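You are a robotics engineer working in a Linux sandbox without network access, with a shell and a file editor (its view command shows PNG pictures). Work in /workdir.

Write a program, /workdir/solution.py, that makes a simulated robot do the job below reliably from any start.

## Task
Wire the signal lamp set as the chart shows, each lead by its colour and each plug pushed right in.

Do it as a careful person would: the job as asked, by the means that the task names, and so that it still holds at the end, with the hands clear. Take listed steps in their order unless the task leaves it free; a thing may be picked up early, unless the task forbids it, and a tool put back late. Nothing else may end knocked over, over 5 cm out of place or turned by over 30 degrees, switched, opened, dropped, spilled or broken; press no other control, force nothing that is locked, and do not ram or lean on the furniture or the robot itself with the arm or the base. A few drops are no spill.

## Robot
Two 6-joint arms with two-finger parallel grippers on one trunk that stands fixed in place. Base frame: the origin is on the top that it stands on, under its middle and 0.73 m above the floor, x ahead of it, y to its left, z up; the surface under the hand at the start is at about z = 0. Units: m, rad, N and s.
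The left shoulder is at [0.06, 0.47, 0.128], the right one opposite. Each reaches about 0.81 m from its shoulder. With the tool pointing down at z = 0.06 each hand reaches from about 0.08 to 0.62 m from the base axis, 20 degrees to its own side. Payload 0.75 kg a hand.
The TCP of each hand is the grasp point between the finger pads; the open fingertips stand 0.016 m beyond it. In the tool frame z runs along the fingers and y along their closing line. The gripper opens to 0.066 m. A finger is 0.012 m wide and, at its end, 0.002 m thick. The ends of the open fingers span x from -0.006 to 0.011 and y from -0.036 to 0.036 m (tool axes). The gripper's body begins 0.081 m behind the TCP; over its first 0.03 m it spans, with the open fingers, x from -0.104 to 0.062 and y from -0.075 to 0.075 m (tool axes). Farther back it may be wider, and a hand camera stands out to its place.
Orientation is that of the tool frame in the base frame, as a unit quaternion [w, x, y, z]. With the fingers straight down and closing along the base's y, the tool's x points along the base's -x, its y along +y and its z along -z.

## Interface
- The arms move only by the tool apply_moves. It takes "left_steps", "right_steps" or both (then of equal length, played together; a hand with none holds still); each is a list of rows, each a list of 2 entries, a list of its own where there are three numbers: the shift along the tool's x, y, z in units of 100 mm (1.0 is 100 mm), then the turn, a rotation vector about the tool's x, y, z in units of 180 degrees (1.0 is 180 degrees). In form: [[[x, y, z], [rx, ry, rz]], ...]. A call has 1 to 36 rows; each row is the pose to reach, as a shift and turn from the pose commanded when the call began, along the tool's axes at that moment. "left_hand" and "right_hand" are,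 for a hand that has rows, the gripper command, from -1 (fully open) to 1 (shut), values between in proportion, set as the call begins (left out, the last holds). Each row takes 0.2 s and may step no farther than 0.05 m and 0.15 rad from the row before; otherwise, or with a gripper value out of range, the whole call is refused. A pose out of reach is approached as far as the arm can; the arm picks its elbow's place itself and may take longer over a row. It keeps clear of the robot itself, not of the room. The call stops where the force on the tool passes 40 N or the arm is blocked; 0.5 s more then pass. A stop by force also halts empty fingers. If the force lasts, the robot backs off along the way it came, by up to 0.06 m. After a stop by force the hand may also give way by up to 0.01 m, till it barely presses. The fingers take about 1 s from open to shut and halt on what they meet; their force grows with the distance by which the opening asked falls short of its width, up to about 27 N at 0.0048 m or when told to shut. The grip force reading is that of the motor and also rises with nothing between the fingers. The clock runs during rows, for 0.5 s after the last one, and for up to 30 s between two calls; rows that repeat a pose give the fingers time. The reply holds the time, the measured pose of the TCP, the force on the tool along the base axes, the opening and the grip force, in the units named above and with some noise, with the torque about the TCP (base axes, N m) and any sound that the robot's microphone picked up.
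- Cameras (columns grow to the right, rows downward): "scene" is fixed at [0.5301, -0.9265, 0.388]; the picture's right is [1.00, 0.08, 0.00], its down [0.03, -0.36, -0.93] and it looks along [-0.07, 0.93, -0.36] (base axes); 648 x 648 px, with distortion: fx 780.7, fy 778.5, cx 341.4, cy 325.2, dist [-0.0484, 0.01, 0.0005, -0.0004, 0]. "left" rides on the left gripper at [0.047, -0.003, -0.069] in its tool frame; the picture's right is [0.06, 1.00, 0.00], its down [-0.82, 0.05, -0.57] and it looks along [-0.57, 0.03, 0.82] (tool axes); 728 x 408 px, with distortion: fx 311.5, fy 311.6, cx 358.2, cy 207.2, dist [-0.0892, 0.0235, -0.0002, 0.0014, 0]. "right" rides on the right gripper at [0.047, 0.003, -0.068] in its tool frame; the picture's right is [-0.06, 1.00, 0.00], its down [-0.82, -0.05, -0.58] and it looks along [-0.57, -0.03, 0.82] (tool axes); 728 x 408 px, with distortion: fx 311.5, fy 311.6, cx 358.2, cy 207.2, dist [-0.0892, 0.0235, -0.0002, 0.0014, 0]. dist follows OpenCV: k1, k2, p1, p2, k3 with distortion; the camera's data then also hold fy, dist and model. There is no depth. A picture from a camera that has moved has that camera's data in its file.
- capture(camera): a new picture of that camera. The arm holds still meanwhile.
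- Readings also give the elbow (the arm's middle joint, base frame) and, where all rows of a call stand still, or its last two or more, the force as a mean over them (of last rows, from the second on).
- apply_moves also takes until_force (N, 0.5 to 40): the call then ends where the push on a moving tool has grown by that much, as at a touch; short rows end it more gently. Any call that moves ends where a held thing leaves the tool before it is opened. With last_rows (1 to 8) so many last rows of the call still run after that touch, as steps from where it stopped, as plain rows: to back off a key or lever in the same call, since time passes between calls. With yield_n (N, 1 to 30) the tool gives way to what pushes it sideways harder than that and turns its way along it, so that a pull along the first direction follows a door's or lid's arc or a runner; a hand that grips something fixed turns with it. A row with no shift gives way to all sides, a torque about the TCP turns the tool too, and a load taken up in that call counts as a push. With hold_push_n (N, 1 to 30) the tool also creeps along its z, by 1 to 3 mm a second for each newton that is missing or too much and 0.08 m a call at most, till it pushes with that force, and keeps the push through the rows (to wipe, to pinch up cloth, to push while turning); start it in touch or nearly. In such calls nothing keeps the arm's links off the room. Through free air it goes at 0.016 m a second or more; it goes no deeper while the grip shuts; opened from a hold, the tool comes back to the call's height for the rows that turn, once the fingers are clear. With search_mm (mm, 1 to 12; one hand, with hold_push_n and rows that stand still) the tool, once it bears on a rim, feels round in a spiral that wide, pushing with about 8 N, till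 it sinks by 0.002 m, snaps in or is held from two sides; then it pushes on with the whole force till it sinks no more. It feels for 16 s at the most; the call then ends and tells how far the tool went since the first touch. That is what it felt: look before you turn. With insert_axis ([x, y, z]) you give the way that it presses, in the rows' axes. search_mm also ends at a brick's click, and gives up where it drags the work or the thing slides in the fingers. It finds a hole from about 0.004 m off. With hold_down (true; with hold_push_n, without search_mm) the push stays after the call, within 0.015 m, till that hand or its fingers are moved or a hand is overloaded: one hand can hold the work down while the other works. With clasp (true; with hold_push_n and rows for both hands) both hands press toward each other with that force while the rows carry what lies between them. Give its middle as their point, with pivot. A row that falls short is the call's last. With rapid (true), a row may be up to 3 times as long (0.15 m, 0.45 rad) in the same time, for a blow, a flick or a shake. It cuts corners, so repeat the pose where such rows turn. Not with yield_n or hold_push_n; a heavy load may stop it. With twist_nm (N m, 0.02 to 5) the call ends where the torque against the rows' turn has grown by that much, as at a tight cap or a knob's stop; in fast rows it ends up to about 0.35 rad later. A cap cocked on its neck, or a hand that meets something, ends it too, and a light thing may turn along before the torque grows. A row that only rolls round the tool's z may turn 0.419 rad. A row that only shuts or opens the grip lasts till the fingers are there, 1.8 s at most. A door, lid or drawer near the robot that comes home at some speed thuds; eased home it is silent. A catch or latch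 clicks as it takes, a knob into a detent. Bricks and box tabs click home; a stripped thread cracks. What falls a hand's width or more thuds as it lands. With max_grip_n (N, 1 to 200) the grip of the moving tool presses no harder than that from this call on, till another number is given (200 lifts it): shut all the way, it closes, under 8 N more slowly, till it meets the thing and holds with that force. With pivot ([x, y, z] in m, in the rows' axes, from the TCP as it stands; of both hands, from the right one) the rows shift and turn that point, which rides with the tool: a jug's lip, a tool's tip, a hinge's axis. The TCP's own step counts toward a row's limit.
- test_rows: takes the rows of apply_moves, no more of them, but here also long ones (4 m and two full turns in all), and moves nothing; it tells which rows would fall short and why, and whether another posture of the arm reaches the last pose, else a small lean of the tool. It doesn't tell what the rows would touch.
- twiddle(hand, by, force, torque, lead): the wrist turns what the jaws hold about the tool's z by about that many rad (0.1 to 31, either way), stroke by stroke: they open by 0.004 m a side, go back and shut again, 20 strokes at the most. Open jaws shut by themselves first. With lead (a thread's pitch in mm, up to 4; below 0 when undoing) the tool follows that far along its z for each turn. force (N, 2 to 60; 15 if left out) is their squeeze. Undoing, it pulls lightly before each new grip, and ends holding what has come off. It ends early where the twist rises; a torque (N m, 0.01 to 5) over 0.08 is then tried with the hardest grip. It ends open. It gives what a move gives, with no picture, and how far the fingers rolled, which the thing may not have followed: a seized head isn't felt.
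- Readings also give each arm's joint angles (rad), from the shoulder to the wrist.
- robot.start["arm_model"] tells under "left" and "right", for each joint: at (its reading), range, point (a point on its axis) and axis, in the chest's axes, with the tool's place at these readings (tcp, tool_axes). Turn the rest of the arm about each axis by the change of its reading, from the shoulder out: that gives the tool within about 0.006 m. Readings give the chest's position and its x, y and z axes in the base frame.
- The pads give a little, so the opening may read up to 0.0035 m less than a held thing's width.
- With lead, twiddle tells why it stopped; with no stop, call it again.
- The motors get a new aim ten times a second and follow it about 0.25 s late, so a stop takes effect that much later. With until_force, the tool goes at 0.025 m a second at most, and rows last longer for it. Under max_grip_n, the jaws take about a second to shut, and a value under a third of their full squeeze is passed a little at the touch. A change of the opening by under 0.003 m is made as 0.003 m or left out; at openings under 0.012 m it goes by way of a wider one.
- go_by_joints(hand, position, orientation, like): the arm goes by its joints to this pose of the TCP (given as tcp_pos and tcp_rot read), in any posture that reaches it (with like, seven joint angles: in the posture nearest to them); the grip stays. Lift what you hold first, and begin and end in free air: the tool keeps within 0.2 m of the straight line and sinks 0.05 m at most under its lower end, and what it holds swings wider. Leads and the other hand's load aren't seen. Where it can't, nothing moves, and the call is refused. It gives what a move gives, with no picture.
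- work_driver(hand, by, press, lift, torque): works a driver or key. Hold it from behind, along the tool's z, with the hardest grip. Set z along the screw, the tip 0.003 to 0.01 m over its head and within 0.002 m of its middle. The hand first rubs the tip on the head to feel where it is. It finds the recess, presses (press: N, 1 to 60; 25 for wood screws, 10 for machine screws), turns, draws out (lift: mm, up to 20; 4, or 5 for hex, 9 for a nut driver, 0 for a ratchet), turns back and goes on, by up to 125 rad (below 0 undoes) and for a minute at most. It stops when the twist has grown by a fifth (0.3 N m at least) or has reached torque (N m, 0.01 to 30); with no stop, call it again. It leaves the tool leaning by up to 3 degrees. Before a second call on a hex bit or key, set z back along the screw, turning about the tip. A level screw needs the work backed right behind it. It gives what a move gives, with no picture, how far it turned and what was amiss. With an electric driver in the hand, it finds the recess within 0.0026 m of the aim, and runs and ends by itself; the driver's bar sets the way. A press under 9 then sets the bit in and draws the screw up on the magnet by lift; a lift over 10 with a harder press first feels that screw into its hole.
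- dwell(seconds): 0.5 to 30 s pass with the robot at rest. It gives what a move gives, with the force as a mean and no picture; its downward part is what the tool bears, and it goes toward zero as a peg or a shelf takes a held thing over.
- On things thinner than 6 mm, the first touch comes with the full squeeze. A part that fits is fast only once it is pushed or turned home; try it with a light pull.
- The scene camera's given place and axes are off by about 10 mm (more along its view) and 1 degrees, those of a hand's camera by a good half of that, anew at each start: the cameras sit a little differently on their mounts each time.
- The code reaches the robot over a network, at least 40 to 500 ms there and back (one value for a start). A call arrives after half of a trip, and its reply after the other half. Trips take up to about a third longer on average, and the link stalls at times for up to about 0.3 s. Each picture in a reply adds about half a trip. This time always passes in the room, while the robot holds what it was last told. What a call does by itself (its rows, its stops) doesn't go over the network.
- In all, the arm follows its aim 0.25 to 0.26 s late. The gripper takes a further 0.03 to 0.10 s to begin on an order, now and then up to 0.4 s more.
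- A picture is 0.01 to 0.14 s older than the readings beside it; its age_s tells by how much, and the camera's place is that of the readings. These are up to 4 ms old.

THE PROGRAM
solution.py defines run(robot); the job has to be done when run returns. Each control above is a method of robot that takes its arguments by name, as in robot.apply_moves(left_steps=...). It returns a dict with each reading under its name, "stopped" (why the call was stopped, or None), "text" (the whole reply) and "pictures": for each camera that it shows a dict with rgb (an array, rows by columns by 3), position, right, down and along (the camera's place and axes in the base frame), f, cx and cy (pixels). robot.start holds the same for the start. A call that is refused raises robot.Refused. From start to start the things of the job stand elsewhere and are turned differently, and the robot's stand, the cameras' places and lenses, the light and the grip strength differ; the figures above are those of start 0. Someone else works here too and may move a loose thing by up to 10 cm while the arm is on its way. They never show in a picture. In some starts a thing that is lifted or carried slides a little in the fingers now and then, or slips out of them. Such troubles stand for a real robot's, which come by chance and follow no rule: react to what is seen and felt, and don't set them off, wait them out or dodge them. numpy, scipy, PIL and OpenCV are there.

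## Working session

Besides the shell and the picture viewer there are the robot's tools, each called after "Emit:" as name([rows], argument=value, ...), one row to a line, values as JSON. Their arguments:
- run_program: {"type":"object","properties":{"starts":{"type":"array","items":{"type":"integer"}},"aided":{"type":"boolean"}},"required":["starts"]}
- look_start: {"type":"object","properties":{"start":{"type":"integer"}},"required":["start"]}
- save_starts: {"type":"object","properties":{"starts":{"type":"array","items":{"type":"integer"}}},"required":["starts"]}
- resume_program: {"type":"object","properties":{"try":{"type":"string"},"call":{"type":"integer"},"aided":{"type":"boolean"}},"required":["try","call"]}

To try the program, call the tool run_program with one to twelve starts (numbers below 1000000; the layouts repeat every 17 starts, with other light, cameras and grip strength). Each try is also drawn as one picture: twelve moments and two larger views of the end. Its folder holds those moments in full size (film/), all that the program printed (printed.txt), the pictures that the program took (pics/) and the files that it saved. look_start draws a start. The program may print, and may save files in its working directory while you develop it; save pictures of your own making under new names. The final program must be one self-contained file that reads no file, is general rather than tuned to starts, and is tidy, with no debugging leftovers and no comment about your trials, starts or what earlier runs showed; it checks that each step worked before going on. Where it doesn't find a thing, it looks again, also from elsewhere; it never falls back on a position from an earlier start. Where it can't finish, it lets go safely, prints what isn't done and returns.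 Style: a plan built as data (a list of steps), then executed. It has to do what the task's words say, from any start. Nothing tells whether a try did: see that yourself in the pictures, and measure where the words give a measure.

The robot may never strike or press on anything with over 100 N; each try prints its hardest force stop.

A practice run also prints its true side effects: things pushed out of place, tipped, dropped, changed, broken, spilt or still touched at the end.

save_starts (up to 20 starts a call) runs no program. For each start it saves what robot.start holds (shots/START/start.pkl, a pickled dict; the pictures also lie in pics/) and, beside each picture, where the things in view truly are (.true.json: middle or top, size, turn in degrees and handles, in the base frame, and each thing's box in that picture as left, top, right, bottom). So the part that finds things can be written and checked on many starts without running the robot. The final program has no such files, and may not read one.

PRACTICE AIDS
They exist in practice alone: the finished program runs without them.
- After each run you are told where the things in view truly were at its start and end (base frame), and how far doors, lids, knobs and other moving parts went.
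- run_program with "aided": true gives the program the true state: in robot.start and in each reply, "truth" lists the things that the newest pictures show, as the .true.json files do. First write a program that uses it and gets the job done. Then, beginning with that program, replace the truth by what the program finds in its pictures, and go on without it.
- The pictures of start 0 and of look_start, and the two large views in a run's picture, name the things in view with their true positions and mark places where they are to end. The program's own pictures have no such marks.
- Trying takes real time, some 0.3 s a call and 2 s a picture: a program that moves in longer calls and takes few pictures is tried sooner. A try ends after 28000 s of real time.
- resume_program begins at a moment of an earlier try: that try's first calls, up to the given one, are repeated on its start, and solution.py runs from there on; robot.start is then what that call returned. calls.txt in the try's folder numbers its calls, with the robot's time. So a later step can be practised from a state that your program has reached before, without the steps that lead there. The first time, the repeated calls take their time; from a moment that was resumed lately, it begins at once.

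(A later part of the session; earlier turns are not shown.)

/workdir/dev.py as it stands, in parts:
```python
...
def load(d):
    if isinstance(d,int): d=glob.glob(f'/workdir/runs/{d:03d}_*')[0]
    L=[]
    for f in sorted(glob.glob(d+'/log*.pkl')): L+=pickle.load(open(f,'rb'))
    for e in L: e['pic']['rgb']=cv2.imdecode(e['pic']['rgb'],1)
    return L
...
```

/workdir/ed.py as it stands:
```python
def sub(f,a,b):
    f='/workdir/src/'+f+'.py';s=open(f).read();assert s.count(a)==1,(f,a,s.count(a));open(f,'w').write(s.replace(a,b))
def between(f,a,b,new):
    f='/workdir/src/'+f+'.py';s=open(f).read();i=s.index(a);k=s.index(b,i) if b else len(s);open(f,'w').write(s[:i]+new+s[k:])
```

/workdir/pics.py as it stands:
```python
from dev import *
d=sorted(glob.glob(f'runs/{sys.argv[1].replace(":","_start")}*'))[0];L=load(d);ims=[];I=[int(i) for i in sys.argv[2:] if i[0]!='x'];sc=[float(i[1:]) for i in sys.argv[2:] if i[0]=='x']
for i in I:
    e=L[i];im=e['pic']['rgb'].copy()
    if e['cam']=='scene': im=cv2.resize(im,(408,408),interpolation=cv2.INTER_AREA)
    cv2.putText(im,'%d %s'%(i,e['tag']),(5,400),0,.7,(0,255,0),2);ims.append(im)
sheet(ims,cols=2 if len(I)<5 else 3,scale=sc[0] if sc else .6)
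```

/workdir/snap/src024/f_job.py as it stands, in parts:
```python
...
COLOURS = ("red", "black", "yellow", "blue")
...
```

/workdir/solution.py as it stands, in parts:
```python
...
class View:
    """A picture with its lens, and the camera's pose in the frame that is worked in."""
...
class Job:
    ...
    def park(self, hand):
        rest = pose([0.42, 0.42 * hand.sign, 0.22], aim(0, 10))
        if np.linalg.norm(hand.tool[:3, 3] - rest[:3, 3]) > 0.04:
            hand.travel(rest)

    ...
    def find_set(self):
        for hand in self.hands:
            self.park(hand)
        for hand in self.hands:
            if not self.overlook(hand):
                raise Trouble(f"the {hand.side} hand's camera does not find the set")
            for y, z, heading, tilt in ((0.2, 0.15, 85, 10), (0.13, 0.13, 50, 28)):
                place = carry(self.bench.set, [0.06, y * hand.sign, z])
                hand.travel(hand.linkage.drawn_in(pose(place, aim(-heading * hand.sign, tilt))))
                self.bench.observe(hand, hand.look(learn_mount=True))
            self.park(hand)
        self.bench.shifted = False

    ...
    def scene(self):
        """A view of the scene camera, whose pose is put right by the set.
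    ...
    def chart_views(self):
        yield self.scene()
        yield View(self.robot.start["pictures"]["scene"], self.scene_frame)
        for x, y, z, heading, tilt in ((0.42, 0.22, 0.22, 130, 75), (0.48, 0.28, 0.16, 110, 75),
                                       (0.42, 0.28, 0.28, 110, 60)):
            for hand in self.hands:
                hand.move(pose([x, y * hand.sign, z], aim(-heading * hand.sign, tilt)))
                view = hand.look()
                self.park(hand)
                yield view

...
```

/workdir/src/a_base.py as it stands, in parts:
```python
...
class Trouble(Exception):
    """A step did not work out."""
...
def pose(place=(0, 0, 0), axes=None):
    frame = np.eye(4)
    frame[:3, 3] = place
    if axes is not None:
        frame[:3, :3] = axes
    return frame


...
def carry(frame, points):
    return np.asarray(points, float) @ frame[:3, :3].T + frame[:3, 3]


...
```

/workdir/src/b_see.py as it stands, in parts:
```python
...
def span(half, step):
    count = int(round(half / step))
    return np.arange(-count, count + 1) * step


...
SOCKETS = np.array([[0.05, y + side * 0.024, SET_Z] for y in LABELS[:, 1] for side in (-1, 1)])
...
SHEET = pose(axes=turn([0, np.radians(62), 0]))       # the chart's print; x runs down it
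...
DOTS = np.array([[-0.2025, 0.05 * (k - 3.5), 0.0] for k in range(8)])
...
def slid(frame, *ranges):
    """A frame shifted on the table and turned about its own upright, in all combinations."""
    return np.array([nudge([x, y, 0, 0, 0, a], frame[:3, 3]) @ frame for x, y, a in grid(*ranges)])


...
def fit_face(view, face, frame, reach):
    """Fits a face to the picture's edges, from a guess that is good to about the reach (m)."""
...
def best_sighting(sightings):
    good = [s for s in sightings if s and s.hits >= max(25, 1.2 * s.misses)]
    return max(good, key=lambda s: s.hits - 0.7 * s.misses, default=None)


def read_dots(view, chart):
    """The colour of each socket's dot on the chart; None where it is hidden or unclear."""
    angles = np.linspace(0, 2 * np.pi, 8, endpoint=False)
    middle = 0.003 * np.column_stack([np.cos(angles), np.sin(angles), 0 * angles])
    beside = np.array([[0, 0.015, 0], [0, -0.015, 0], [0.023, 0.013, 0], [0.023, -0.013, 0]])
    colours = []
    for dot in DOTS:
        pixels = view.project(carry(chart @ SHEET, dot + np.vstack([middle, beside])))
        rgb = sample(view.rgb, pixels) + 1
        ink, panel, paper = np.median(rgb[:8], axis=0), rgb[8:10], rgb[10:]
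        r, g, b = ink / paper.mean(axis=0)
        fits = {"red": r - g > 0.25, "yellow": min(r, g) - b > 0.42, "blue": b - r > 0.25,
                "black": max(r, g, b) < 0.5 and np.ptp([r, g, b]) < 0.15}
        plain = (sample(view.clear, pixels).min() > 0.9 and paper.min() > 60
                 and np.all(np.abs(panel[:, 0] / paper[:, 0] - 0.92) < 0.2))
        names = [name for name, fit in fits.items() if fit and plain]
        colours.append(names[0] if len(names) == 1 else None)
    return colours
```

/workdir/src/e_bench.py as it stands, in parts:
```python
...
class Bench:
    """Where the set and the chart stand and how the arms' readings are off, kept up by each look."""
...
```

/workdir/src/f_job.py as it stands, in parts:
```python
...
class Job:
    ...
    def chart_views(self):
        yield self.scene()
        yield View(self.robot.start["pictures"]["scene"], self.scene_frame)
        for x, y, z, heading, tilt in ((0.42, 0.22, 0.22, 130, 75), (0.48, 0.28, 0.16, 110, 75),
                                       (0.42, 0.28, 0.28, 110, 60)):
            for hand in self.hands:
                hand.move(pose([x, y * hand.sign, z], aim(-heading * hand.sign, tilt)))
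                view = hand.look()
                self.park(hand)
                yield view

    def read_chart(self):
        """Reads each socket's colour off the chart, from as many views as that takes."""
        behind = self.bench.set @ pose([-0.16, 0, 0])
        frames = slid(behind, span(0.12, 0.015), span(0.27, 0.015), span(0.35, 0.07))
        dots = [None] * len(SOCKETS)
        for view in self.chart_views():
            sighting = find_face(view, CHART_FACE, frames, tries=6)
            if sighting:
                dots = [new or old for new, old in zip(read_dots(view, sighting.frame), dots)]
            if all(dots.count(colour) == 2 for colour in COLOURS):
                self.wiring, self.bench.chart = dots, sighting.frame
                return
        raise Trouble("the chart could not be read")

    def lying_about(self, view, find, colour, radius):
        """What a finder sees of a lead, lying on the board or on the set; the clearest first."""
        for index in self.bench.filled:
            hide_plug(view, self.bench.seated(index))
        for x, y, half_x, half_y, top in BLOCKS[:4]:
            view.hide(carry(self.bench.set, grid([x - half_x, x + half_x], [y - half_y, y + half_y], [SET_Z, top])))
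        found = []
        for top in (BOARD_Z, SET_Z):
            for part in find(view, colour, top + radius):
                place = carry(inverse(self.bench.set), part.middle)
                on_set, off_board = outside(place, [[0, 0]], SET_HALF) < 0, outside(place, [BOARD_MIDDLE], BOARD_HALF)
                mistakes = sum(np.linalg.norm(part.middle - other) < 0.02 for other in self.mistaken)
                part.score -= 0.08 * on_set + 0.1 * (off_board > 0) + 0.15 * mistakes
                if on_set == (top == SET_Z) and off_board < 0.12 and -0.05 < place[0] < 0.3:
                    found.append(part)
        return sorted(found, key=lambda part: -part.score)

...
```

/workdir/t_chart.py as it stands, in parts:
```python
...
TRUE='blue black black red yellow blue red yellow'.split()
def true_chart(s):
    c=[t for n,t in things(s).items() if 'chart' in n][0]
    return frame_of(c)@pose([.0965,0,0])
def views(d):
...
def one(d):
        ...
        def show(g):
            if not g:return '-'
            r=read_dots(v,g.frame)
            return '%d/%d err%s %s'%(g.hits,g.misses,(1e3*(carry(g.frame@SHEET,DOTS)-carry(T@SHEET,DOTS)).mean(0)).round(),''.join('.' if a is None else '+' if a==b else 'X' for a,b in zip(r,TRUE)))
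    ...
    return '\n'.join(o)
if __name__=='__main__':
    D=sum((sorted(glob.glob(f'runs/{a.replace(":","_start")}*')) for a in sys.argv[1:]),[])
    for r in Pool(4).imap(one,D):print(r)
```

```bash
cd /workdir && python - <<'E'
import sys;sys.path.insert(0,'/workdir')
from ed import *
sub('f_job','''        for x, y, z, heading, tilt in ((0.42, 0.22, 0.22, 130, 75), (0.48, 0.28, 0.16, 110, 75),
                                       (0.42, 0.28, 0.28, 110, 60)):''','''        for x, y, z, heading, tilt in ((0.38, 0.2, 0.2, 140, 75), (0.42, 0.12, 0.18, 140, 83),
                                       (0.38, 0.3, 0.21, 132, 75)):''')
s=open('src/f_job.py').read()
a=s.index('    def read_chart(self):');b=s.index('    def lying_about')
s=s[:a]+'''    def read_chart(self):
        """Reads each socket's colour off the chart: from one view, or from two that agree where they overlap."""
        bands = [slid(self.bench.set @ pose([-0.16, y, 0]), span(0.12, 0.015), span(0.06, 0.015), span(0.35, 0.07))
                 for y in span(0.2, 0.1)]
        readings = []
        for view in self.chart_views():
            for sighting in filter(None, (find_face(view, CHART_FACE, frames) for frames in bands)):
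                dots = read_dots(view, sighting.frame)
                readings.append(dots)
                for other in (other for other in readings if len(dots & other) > 3):
                    sockets, colours = map(list, zip(*sorted(dots | other)))
                    if sockets == list(range(len(SOCKETS))) and all(colours.count(each) == 2 for each in COLOURS):
                        self.wiring, self.bench.chart = colours, sighting.frame
                        return
        raise Trouble("the chart could not be read")

'''+s[b:]
open('src/f_job.py','w').write(s)
sub('b_see','''    """The colour of each socket's dot on the chart; None where it is hidden or unclear."""''','''    """The (socket, colour) pairs of those dots on the chart that show clearly."""''')
sub('b_see','''    colours = []
    for dot in DOTS:''','''    dots = set()
    for socket, dot in enumerate(DOTS):''')
sub('b_see','''        colours.append(names[0] if len(names) == 1 else None)
    return colours''','''        if len(names) == 1:
            dots.add((socket, names[0]))
    return dots''')
E
cat > t_chart2.py <<'E'
from t_chart import *
import time
def start_view(d,frame):
    j=json.load(open(d+'/pics/000_scene.json'));j=j.get('camera',j)
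    return j
def one(d):
    s=int(d.split('start')[1]);V=views(d)
    if not V:return d+' none'
    job=Job.__new__(Job);job.bench=Bench([]);job.bench.set=V[0][2];used=[]
    v0=copy(V[0][3]);v0.rgb=cv2.imread(d+'/pics/000_scene.png')[:,:,::-1].astype('f4')
    def gen():
        for i,v in [(V[0][0],V[0][3]),('start',v0)]+[(a[0],a[3]) for a in V[1:]]:
            used.append(i);yield v
    job.chart_views=gen;t=time.time()
    try: job.read_chart()
    except Trouble: return '%s unread %s'%(d[5:],used)
    T=true_chart(s)
    return '%s L%d %s %s err%s %.1fs'%(d[5:],s%17,'ok' if job.wiring==TRUE else 'WRONG',used,(1e3*(carry(job.bench.chart@SHEET,DOTS)-carry(T@SHEET,DOTS)).mean(0)).round(),time.time()-t)
if __name__=='__main__':
    D=sum((sorted(glob.glob(f'runs/{a.replace(":","_start")}*')) for a in sys.argv[1:]),[])
    for r in Pool(2).imap(one,D):print(r)
E
time python t_chart2.py 028 034 040 044
```

```text
028_start101 L16 ok [8, 'start', 9, 10] err[ 5. -2. -5.] 3.6s
028_start102 L0 ok [8, 'start', 9] err[ 7.  6. -7.] 3.3s
028_start103 L1 ok [8] err[-6.  0. -7.] 0.8s
028_start104 L2 ok [8, 'start', 9, 10, 11, 12, 13, 14] err[ 16. -24. -11.] 7.0s
028_start105 unread [8, 'start']
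028_start106 L4 ok [8, 'start'] err[ 31. -52.   3.] 1.7s
028_start107 L5 ok [8] err[23. 24. 14.] 0.5s
028_start108 L6 ok [8] err[43. 42. 10.] 0.7s
028_start110 L8 ok [9, 'start'] err[-1. 20. -6.] 1.5s
028_start112 L10 ok [8] err[27. 35. -1.] 0.8s
034_start109 L7 ok [8, 'start', 9, 10] err[ 11. -12.  -7.] 3.5s
034_start111 L9 ok [8, 'start', 9] err[13.  7. -5.] 2.3s
034_start113 L11 ok [9] err[16. 11.  7.] 0.5s
034_start114 L12 ok [8, 'start', 9] err[ 8.  3. -6.] 2.1s
034_start115 L13 ok [8, 'start', 9] err[ 5. -0. -8.] 1.9s
034_start116 L14 ok [8, 'start', 9] err[ 6.  3. -6.] 2.2s
034_start117 L15 ok [8, 'start', 9] err[ 0.  2. -7.] 2.0s
034_start118 L16 ok [8, 'start', 9] err[-3. -1. -5.] 2.6s
034_start126 L7 ok [8, 'start', 9, 10] err[ 11. -11.  -7.] 3.3s
034_start128 L9 ok [8, 'start', 9] err[13.  8. -5.] 3.3s
034_start130 L11 ok [9] err[ 18. -14.  15.] 0.4s
034_start133 L14 ok [8, 'start', 9] err[ 8.  4. -7.] 3.5s
040_start119 L0 ok [8] err[35. 35.  4.] 1.4s
040_start120 L1 ok [8] err[-9.  2.  0.] 0.4s
040_start121 L2 ok [8, 'start', 9, 10, 11, 12, 13, 14] err[ 17. -24. -10.] 10.3s
040_start122 L3 ok [8, 'start', 9, 10] err[ 13. -21.  -5.] 5.0s
040_start123 L4 ok [8, 'start'] err[ 29. -26.   3.] 1.9s
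040_start124 L5 ok [9] err[ 4.  4. -2.] 0.6s
040_start125 L6 ok [8] err[ 26. -13.  13.] 0.9s
040_start127 L8 ok [8] err[27. 12. -2.] 1.0s
040_start129 L10 ok [8, 'start', 9] err[ 5.  7. -0.] 4.1s
040_start147 L11 ok [9] err[36. 32.  3.] 1.0s
040_start150 L14 ok [8] err[1. 1. 0.] 0.4s
040_start167 unread [8, 'start']
044_start131 L12 ok [8, 'start', 9, 10] err[12. -5. -6.] 4.5s
044_start132 L13 ok [8, 'start', 9] err[ 3. -2. -8.] 2.3s
044_start134 L15 ok [8, 'start', 9] err[ 1.  2. -6.] 3.1s
044_start135 L16 ok [8, 'start', 9] err[-3. -1. -5.] 2.8s
044_start136 L0 ok [8, 'start', 9] err[ 6.  6. -6.] 3.0s
044_start137 L1 ok [8] err[-0.  3. -5.] 0.7s
044_start138 L2 ok [8, 'start', 9, 10, 11, 12, 13, 14] err[ 17. -28.  -8.] 10.3s
044_start141 L5 ok [8, 'start'] err[ 19. -20.  17.] 2.4s
044_start142 L6 ok [8] err[ 28. -19.  12.] 0.7s
044_start143 unread [8, 'start', 9, 10, 11, 12, 13, 14, 21, 22, 23, 24, 25, 26, 27, 34, 35, 36, 37, 38, 39, 40]
044_start144 L8 ok [9, 'start', 10] err[ 3. -3. -8.] 2.6s
044_start146 L10 ok [8, 'start'] err[ 20. -33.   4.] 2.3s
real	1m39.451s
user	2m3.907s
sys	0m7.019s
```

```bash
cd /workdir && cat src/x_main.py build.py && python - <<'E'
import sys;sys.path.insert(0,'/workdir')
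from ed import *
sub('f_job','''        yield self.scene()
        yield View(self.robot.start["pictures"]["scene"], self.scene_frame)
''','''        """Views of the chart from either side, and last from the scene camera."""
''')
sub('f_job','''                self.park(hand)
                yield view

    def read_chart''','''                self.park(hand)
                yield view
        yield self.scene()

    def read_chart''')
E
python build.py && cat >> solution.py <<'E'

def main(robot):
    job=Job(robot);job.find_set();V=list(job.chart_views());job.chart_views=lambda:iter(V);job.read_chart();print(job.wiring)
E
```

```text
_ex=execute;UNTIL=None
def execute(job,step):
    if RESTORE and job.wiring and (step in SURVEY or step.arguments and step.arguments[1] in job.home):return True
    r=_ex(job,step)
    if UNTIL in job.home:TROUBLES.extend([0]*MOST);raise Abort('done')
    return r
DROP=0;RNG=[None];DROPS=[]
_am=Spy.apply_moves
def apply_moves(s,**k):
    r=_am(s,**k);side='left' if 'left_steps' in k else 'right';h=J[0].hands[side=='right'];t=MOVES[-1]['tag']
    if RNG[0] is None:RNG[0]=np.random.default_rng(int(1e4*s.start['left_tcp_pos'][0])+int(LOG[0]['pic']['f']*100))
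    if h.held and r[side+'_grip_width']>.009 and not r['stopped'] and len(DROPS)<4 and not any(w in t for w in('shove','grip','bear','let_up','lay_down')) and RNG[0].random()<DROP:
        DROPS.append(t);say('!! DROP',t);print('DROP',t.split('/')[-2:],end=' ');z=[[[0,0,0],[0,0,0]]]
        _am(s,**{side+'_steps':z,side+'_hand':0.4});r=_am(s,**{side+'_steps':z,side+'_hand':1})
    return r
Spy.apply_moves=apply_moves
# usage: build.py [final] | [RUN CALL] ; dev build adds logging (notes.txt, log.pkl, states.pkl), RUN CALL restores the state for resume
import sys,glob,pickle,os
s=''.join(open(f).read() for f in sorted(glob.glob('src/[a-w]_*.py')))
if sys.argv[1:]!=['final']:
    s+=open('src/x_log.py').read()
    if os.path.exists('src/x_main.py'): s+=open('src/x_main.py').read()
    if sys.argv[1:]:
        d=sorted(glob.glob(f'runs/{sys.argv[1].replace(":","_start")}*'))[0];n=int(sys.argv[2])
        s+='RESTORE=%s\nAT=%d\n'%(pickle.load(open(d+'/states.pkl','rb'))[n],n)
compile(s,'s','exec');open('solution.py','w').write(s)
```

Emit:
run_program(starts=[138,143,139,147,141,137], aided=true)

```text
start 138: the program ran to its end; ended at 146 s after 37 calls; force stops 0; side effects: none; picture: runs/045_start138/film.png
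truly, at the start (base frame, m): red lead middle [0.436, -0.154, 0.012]; red plug middle [0.554, -0.168, 0.015], turned 97.0 degrees; red plug middle [0.547, -0.113, 0.015], turned 96.0 degrees; yellow lead middle [0.384, 0.485, 0.012]; yellow plug middle [0.501, 0.47, 0.015], turned 96.0 degrees; yellow plug middle [0.495, 0.525, 0.015], turned 96.0 degrees; blue lead middle [0.473, -0.26, 0.012]; blue plug middle [0.591, -0.275, 0.015], turned 96.0 degrees; blue plug middle [0.585, -0.219, 0.015], turned 96.0 degrees; black lead middle [0.372, 0.373, 0.012]; black plug middle [0.489, 0.358, 0.015], turned 96.0 degrees; black plug middle [0.483, 0.413, 0.015], turned 96.0 degrees; wiring chart middle [0.156, 0.149, 0.133], turned 92.0 degrees; signal lamp set middle [0.398, 0.109, 0.049], turned 96.0 degrees; signal project board middle [0.482, 0.118, 0.005], turned 96.0 degrees
truly, at the end (base frame, m): red lead middle [0.436, -0.154, 0.012]; red plug middle [0.554, -0.168, 0.015], turned 97.0 degrees; red plug middle [0.547, -0.113, 0.015], turned 96.0 degrees; yellow lead middle [0.384, 0.485, 0.012]; yellow plug middle [0.501, 0.47, 0.015], turned 96.0 degrees; yellow plug middle [0.495, 0.525, 0.015], turned 96.0 degrees; blue lead middle [0.473, -0.26, 0.012]; blue plug middle [0.591, -0.275, 0.015], turned 96.0 degrees; blue plug middle [0.585, -0.219, 0.015], turned 96.0 degrees; black lead middle [0.372, 0.373, 0.012]; black plug middle [0.489, 0.358, 0.015], turned 96.0 degrees; black plug middle [0.483, 0.413, 0.015], turned 96.0 degrees; signal lamp set middle [0.398, 0.109, 0.049], turned 96.0 degrees; signal project board middle [0.482, 0.118, 0.005], turned 96.0 degrees; wiring chart middle [0.156, 0.149, 0.133], turned 92.0 degrees
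['blue', 'black', 'black', 'red', 'yellow', 'blue', 'red', 'yellow']
home set() filled 0 pics 15

start 143: the program ran to its end; ended at 140 s after 37 calls; force stops 0; side effects: none; picture: runs/045_start143/film.png
truly, at the start (base frame, m): red lead middle [0.477, -0.214, 0.012]; red plug middle [0.595, -0.222, 0.015], turned 100.0 degrees; red plug middle [0.585, -0.167, 0.015], turned 100.0 degrees; yellow lead middle [0.388, 0.42, 0.012]; yellow plug middle [0.506, 0.412, 0.015], turned 100.0 degrees; yellow plug middle [0.497, 0.467, 0.015], turned 100.0 degrees; blue lead middle [0.52, -0.318, 0.012]; blue plug middle [0.638, -0.327, 0.015], turned 100.0 degrees; blue plug middle [0.628, -0.272, 0.015], turned 100.0 degrees; black lead middle [0.382, 0.307, 0.012]; black plug middle [0.5, 0.299, 0.015], turned 100.0 degrees; black plug middle [0.491, 0.354, 0.015], turned 100.0 degrees; wiring chart middle [0.164, 0.09, 0.133], turned 102.0 degrees; signal lamp set middle [0.423, 0.046, 0.049], turned 100.0 degrees; signal project board middle [0.507, 0.06, 0.005], turned 100.0 degrees
truly, at the end (base frame, m): red lead middle [0.477, -0.214, 0.012]; red plug middle [0.595, -0.222, 0.015], turned 100.0 degrees; red plug middle [0.585, -0.167, 0.015], turned 100.0 degrees; yellow lead middle [0.388, 0.42, 0.012]; yellow plug middle [0.506, 0.412, 0.015], turned 100.0 degrees; yellow plug middle [0.497, 0.467, 0.015], turned 100.0 degrees; blue lead middle [0.52, -0.318, 0.012]; blue plug middle [0.638, -0.327, 0.015], turned 100.0 degrees; blue plug middle [0.628, -0.272, 0.015], turned 100.0 degrees; black lead middle [0.382, 0.307, 0.012]; black plug middle [0.5, 0.299, 0.015], turned 100.0 degrees; black plug middle [0.491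, 0.354, 0.015], turned 100.0 degrees; signal lamp set middle [0.423, 0.046, 0.049], turned 100.0 degrees; signal project board middle [0.507, 0.06, 0.005], turned 100.0 degrees; wiring chart middle [0.164, 0.09, 0.133], turned 102.0 degrees
['blue', 'black', 'black', 'red', 'yellow', 'blue', 'red', 'yellow']
home set() filled 0 pics 15

start 139: the program ran to its end; ended at 130 s after 37 calls; force stops 0; side effects: none; picture: runs/045_start139/film.png
truly, at the start (base frame, m): red lead middle [0.482, -0.221, 0.012]; red plug middle [0.6, -0.233, 0.015], turned 98.0 degrees; red plug middle [0.592, -0.177, 0.015], turned 98.0 degrees; yellow lead middle [0.411, 0.415, 0.012]; yellow plug middle [0.529, 0.404, 0.015], turned 98.0 degrees; yellow plug middle [0.521, 0.459, 0.015], turned 98.0 degrees; blue lead middle [0.522, -0.327, 0.012]; blue plug middle [0.64, -0.338, 0.015], turned 98.0 degrees; blue plug middle [0.632, -0.283, 0.015], turned 98.0 degrees; black lead middle [0.402, 0.303, 0.012]; black plug middle [0.52, 0.291, 0.015], turned 98.0 degrees; black plug middle [0.512, 0.346, 0.015], turned 98.0 degrees; wiring chart middle [0.17, 0.117, 0.133], turned 91.0 degrees; signal lamp set middle [0.436, 0.04, 0.049], turned 98.0 degrees; signal project board middle [0.52, 0.052, 0.005], turned 98.0 degrees
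truly, at the end (base frame, m): red lead middle [0.482, -0.221, 0.012]; red plug middle [0.6, -0.233, 0.015], turned 98.0 degrees; red plug middle [0.592, -0.177, 0.015], turned 98.0 degrees; yellow lead middle [0.411, 0.415, 0.012]; yellow plug middle [0.529, 0.404, 0.015], turned 98.0 degrees; yellow plug middle [0.521, 0.459, 0.015], turned 98.0 degrees; blue lead middle [0.522, -0.327, 0.012]; blue plug middle [0.64, -0.338, 0.015], turned 98.0 degrees; blue plug middle [0.632, -0.283, 0.015], turned 98.0 degrees; black lead middle [0.402, 0.303, 0.012]; black plug middle [0.52, 0.291, 0.015], turned 98.0 degrees; black plug middle [0.512, 0.346, 0.015], turned 98.0 degrees; wiring chart middle [0.17, 0.117, 0.133], turned 91.0 degrees; signal lamp set middle [0.436, 0.04, 0.049], turned 98.0 degrees; signal project board middle [0.52, 0.052, 0.005], turned 98.0 degrees
['blue', 'black', 'black', 'red', 'yellow', 'blue', 'red', 'yellow']
home set() filled 0 pics 15

start 147: the program ran to its end; ended at 139 s after 39 calls; force stops 0; side effects: none; picture: runs/045_start147/film.png
truly, at the start (base frame, m): red lead middle [0.43, -0.221, 0.012]; red plug middle [0.54, -0.262, 0.015], turned 83.0 degrees; red plug middle [0.547, -0.206, 0.015], turned 83.0 degrees; yellow lead middle [0.523, 0.413, 0.012]; yellow plug middle [0.634, 0.372, 0.015], turned 83.0 degrees; yellow plug middle [0.641, 0.427, 0.015], turned 83.0 degrees; blue lead middle [0.441, -0.333, 0.012]; blue plug middle [0.553, -0.374, 0.015], turned 83.0 degrees; blue plug middle [0.559, -0.318, 0.015], turned 83.0 degrees; black lead middle [0.486, 0.306, 0.012]; black plug middle [0.597, 0.265, 0.015], turned 83.0 degrees; black plug middle [0.603, 0.321, 0.015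], turned 83.0 degrees; wiring chart middle [0.207, -0.028, 0.133], turned 82.0 degrees; signal lamp set middle [0.452, 0.043, 0.049], turned 83.0 degrees; signal project board middle [0.536, 0.034, 0.005], turned 83.0 degrees
truly, at the end (base frame, m): red lead middle [0.43, -0.221, 0.012]; red plug middle [0.54, -0.262, 0.015], turned 83.0 degrees; red plug middle [0.547, -0.206, 0.015], turned 83.0 degrees; yellow lead middle [0.523, 0.413, 0.012]; yellow plug middle [0.634, 0.372, 0.015], turned 83.0 degrees; yellow plug middle [0.641, 0.427, 0.015], turned 83.0 degrees; blue lead middle [0.441, -0.333, 0.012]; blue plug middle [0.553, -0.374, 0.015], turned 83.0 degrees; blue plug middle [0.559, -0.318, 0.015], turned 83.0 degrees; black lead middle [0.486, 0.306, 0.012]; black plug middle [0.597, 0.265, 0.015], turned 83.0 degrees; black plug middle [0.603, 0.321, 0.015], turned 83.0 degrees; signal lamp set middle [0.452, 0.043, 0.049], turned 83.0 degrees
['blue', 'black', 'black', 'red', 'yellow', 'blue', 'red', 'yellow']
home set() filled 0 pics 16

start 141: the program ran to its end; ended at 135 s after 37 calls; force stops 0; side effects: none; picture: runs/045_start141/film.png
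truly, at the start (base frame, m): red lead middle [0.506, -0.294, 0.012]; red plug middle [0.624, -0.304, 0.015], turned 99.0 degrees; red plug middle [0.615, -0.249, 0.015], turned 98.0 degrees; yellow lead middle [0.431, 0.342, 0.012]; yellow plug middle [0.549, 0.332, 0.015], turned 99.0 degrees; yellow plug middle [0.54, 0.387, 0.015], turned 98.0 degrees; blue lead middle [0.547, -0.399, 0.012]; blue plug middle [0.665, -0.409, 0.015], turned 99.0 degrees; blue plug middle [0.656, -0.354, 0.015], turned 98.0 degrees; black lead middle [0.422, 0.23, 0.012]; black plug middle [0.54, 0.219, 0.015], turned 99.0 degrees; black plug middle [0.532, 0.274, 0.015], turned 98.0 degrees; wiring chart middle [0.211, -0.088, 0.133], turned 89.0 degrees; signal lamp set middle [0.458, -0.033, 0.049], turned 99.0 degrees; signal project board middle [0.542, -0.02, 0.005], turned 99.0 degrees
truly, at the end (base frame, m): red lead middle [0.506, -0.294, 0.012]; red plug middle [0.624, -0.304, 0.015], turned 99.0 degrees; red plug middle [0.615, -0.249, 0.015], turned 98.0 degrees; yellow lead middle [0.431, 0.342, 0.012]; yellow plug middle [0.549, 0.332, 0.015], turned 99.0 degrees; yellow plug middle [0.54, 0.387, 0.015], turned 98.0 degrees; blue lead middle [0.547, -0.399, 0.012]; blue plug middle [0.665, -0.409, 0.015], turned 99.0 degrees; blue plug middle [0.656, -0.354, 0.015], turned 98.0 degrees; black lead middle [0.422, 0.23, 0.012]; black plug middle [0.54, 0.219, 0.015], turned 99.0 degrees; black plug middle [0.532, 0.274, 0.015], turned 98.0 degrees; wiring chart middle [0.211, -0.088, 0.133], turned 89.0 degrees; signal lamp set middle [0.458, -0.033, 0.049], turned 99.0 degrees
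['blue', 'black', 'black', 'red', 'yellow', 'blue', 'red', 'yellow']
home set() filled 0 pics 15

start 137: the program ran to its end; ended at 137 s after 37 calls; force stops 0; side effects: none; picture: runs/045_start137/film.png
truly, at the start (base frame, m): red lead middle [0.382, -0.283, 0.012]; red plug middle [0.493, -0.322, 0.015], turned 84.0 degrees; red plug middle [0.499, -0.267, 0.015], turned 84.0 degrees; yellow lead middle [0.468, 0.352, 0.012]; yellow plug middle [0.579, 0.312, 0.015], turned 84.0 degrees; yellow plug middle [0.585, 0.368, 0.015], turned 84.0 degrees; blue lead middle [0.395, -0.395, 0.012]; blue plug middle [0.507, -0.434, 0.015], turned 84.0 degrees; blue plug middle [0.512, -0.379, 0.015], turned 84.0 degrees; black lead middle [0.432, 0.245, 0.012]; black plug middle [0.543, 0.205, 0.015], turned 84.0 degrees; black plug middle [0.549, 0.261, 0.015], turned 84.0 degrees; wiring chart middle [0.158, -0.084, 0.133], turned 86.0 degrees; signal lamp set middle [0.401, -0.018, 0.049], turned 84.0 degrees; signal project board middle [0.485, -0.027, 0.005], turned 84.0 degrees
truly, at the end (base frame, m): red lead middle [0.382, -0.283, 0.012]; red plug middle [0.493, -0.322, 0.015], turned 84.0 degrees; red plug middle [0.499, -0.267, 0.015], turned 84.0 degrees; yellow lead middle [0.468, 0.352, 0.012]; yellow plug middle [0.579, 0.312, 0.015], turned 84.0 degrees; yellow plug middle [0.585, 0.368, 0.015], turned 84.0 degrees; blue lead middle [0.395, -0.395, 0.012]; blue plug middle [0.507, -0.434, 0.015], turned 84.0 degrees; blue plug middle [0.512, -0.379, 0.015], turned 84.0 degrees; black lead middle [0.432, 0.245, 0.012]; black plug middle [0.543, 0.205, 0.015], turned 84.0 degrees; black plug middle [0.549, 0.261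, 0.015], turned 84.0 degrees; wiring chart middle [0.158, -0.084, 0.133], turned 86.0 degrees; signal lamp set middle [0.401, -0.018, 0.049], turned 84.0 degrees
['blue', 'black', 'black', 'red', 'yellow', 'blue', 'red', 'yellow']
home set() filled 0 pics 15
```

```bash
cd /workdir && python t_chart.py 045 | sed 's/max.*true [-0-9.]* |//; s/| from truth.*//' && python t_chart2.py 045
```

```text
045_start137 8 left  125/19 err[ 3.  3. -7.] XXXXXXXX 
045_start137 9 right  114/28 err[-4. -2. -8.] XXXXXXXX 
045_start137 10 left  126/18 err[ 0. -1. -6.] XXXXXXXX 
045_start137 11 right  98/27 err[-5.  2. -8.] XXXXXX 
045_start137 12 left  119/25 err[ 8. 13. -8.] XXXXX 
045_start137 13 right  121/23 err[-2. -3. -8.] XXXXXXXX 
045_start137 14 scene  102/42 err[15. 14. 14.] XXXXXXXX 
045_start138 8 left  100/28 err[-7.  1. -5.] XXXXXXX 
045_start138 9 right  - 
045_start138 10 left  78/21 err[-12.  -0.  -4.] XXXXX 
045_start138 11 right  96/48 err[-21.  21.  -3.] XXXXX 
045_start138 12 left  116/28 err[-3.  4. -5.] XXXXXXXX 
045_start138 13 right  - 
045_start138 14 scene  44/31 err[ 20. 113.   4.] X 
045_start139 8 left  99/29 err[-4.  1. -6.] XXXXXXX 
045_start139 9 right  133/11 err[ 4. -8. -7.] XXXXXXXX 
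045_start139 10 left  87/27 err[-6. -1. -6.] XXXXXX 
045_start139 11 right  125/19 err[-1. -1. -7.] XXXXXXXX 
045_start139 12 left  117/27 err[-3.  2. -7.] XXXXXXXX 
045_start139 13 right  90/54 err[-41.  57.  -2.]  
045_start139 14 scene  68/56 err[-13.  -5.  -5.] XXXX 
045_start141 8 left  122/22 err[ 9.  4. -3.] XXXXXXXX 
045_start141 9 right  103/27 err[ 5. -2. -5.] XXXXXXXX 
045_start141 10 left  118/20 err[ 9.  0. -3.] XXXXXXXX 
045_start141 11 right  89/29 err[ 3.  1. -4.] XXXXXX 
045_start141 12 left  128/16 err[16. 16. -3.] XXXXXX 
045_start141 13 right  113/23 err[ 7. -3. -5.] XXXXXXXX 
045_start141 14 scene  109/35 err[ 15. -17.  13.] XXXXXX 
045_start143 8 left  111/31 err[-0.  1. -6.] XXXXXXXX 
045_start143 9 right  128/14 err[ 9. -9. -5.] XXXXXXX 
045_start143 10 left  99/27 err[-1. -4. -5.] XXXXXX 
045_start143 11 right  125/12 err[ 4. -3. -6.] XXXXXXXX 
045_start143 12 left  121/23 err[ 0.  1. -7.] XXXXXXXX 
045_start143 13 right  117/27 err[  7. -14.  -6.] XXXX 
045_start143 14 scene  74/16 err[ -6. 118.   4.] XXXXX 
045_start147 9 left  109/20 err[ 6.  2. -5.] XXXXXXXX 
045_start147 10 right  111/26 err[ 2. -1. -9.] XXXXXXXX 
045_start147 11 left  116/25 err[ 5.  0. -4.] XXXXXXXX 
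045_start147 12 right  116/28 err[ 2.  0. -8.] XXXXXXXX 
045_start147 13 left  127/17 err[10.  9. -4.] XXXXXX 
045_start147 14 right  95/49 err[-12.  16.  -5.] XXXXX 
045_start147 15 scene  138/6 err[38. 33.  3.] XXXXXXXX 
045_start137 L1 ok [8] err[ 4.  4. -7.] 0.5smultiprocessing.pool.RemoteTraceback: 
"""
Traceback (most recent call last):
  File "/workdir/t_chart2.py", line 15, in one
    try: job.read_chart()
         ~~~~~~~~~~~~~~^^
  File "<string>", line 140, in read_chart
  File "<string>", line 140, in <genexpr>
  File "<string>", line 188, in find_face
  File "<string>", line 141, in match_face
ValueError: all the input array dimensions except for the concatenation axis must match exactly, but along dimension 0, the array at index 0 has size 648 and the array at index 1 has size 408
"""

The above exception was the direct cause of the following exception:

Traceback (most recent call last):
  File "/workdir/t_chart2.py", line 21, in <module>
    for r in Pool(2).imap(one,D):print(r)
             ~~~~~~~~~~~~^^^^^^^
ValueError: all the input array dimensions except for the concatenation axis must match exactly, but along dimension 0, the array at index 0 has size 648 and the array at index 1 has size 408
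```

```bash
cd /workdir && sed -i "s/r=read_dots(v,g.frame)/r=[dict(read_dots(v,g.frame)).get(k) for k in range(8)]/" t_chart.py && python t_chart.py 045 | sed 's/max.*true [-0-9.]* |//; s/| from truth.*//' | awk '{printf "%s ", $NF; if ($3=="scene") print $1}' && python pics.py 045:138 8 9 11 12 x0.7
```

```text
++++++++ ++++++++ ++++++++ ..++++++ ...+++++ ++++++++ ++++++++ 045_start137
+++++++. - +++++... ...+++++ ++++++++ - ..X..... 045_start138
+++++++. ++++++++ ++++++.. ++++++++ ++++++++ ........ ++++.... 045_start139
++++++++ ++++++++ ++++++++ ..++++++ ..++++++ ++++++++ ..++++++ 045_start141
++++++++ +++++++. ++++++.. ++++++++ ++++++++ ++++.... XXXXX... 045_start143
++++++++ ++++++++ ++++++++ ++++++++ ..++++++ ...+++++ ++++++++ 045_start147
```

View /workdir/v/a.png

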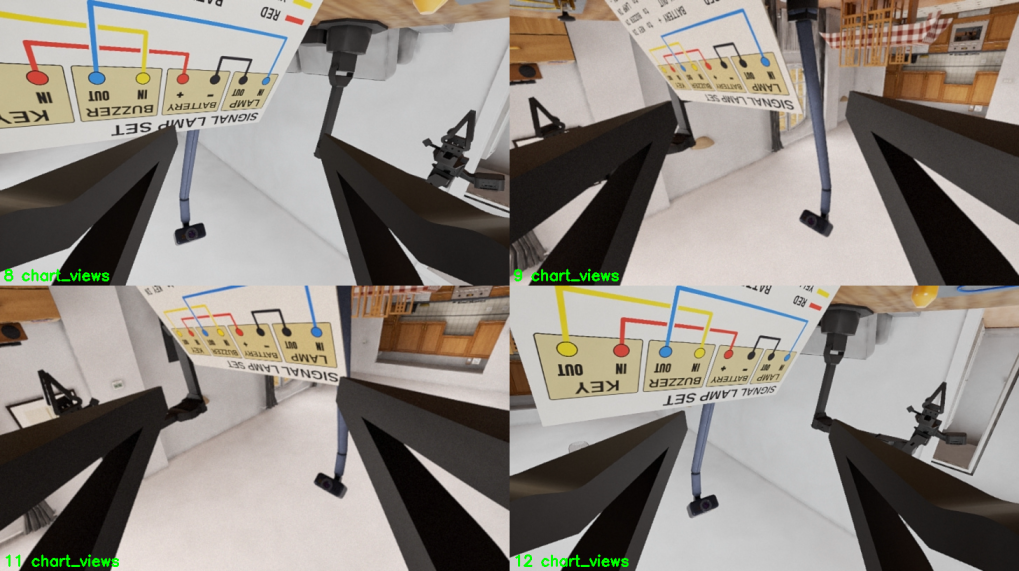

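```bash
cd /workdir && cat > t_chart3.py <<'E'
from t_chart import *
def one(d):
    o=[]
    for i,cam,S,v in views(d)[:7]:
        if cam=='scene':continue
        row=[]
        for zs,again in (([0],0),([-.006],0),([-.006],1),([-.015,-.005,.005],0)):
            best=0
            for y in span(.2,.1):
              for z in zs:
                g=find_face(v,CHART_FACE,slid(S@pose([-0.16,y,z]),span(0.12,0.015),span(0.06,0.015),span(0.35,0.07)))
                if g and again:g=best_sighting([g,fit_face(v,CHART_FACE,g.frame,.02)])
                if g:best=max(best,len(read_dots(v,g.frame)&set(enumerate(TRUE))))
            row.append(str(best))
        o.append(cam[0]+''.join(row))
    return d[5:]+' '+' '.join(o)
if __name__=='__main__':
    D=sum((sorted(glob.glob(f'runs/{a.replace(":","_start")}*')) for a in sys.argv[1:]),[])
    for r in Pool(2).imap(one,D):print(r)
E
time python t_chart3.py 045 044:138 044:143 040:121 028:104
```

```text
045_start137 l8787 r8888 l8888 r6666 l5555 r8888
045_start138 l7777 r1888 l5555 r8888 l8888 r0888
045_start139 l7777 r8888 l6666 r8888 l8888 r2888
045_start141 l8888 r8888 l8888 r6666 l6666 r8888
045_start143 l8888 r7777 l6666 r8888 l8888 r5555
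045_start147 l8888 r8888 l8888 r5888 l7777 r5888
044_start138 l6666 r5888 l5555 r0088 l6666 r7777
044_start143 l7777 r7777 l6666 r0345 l7777 r6666
040_start121 l6666 r0888 l5555 r0188 l5555 r8888
028_start104 l6666 r0888 l5555 r0088 l5446 r8888
real	5m43.568s
user	5m27.281s
sys	0m29.854s
```

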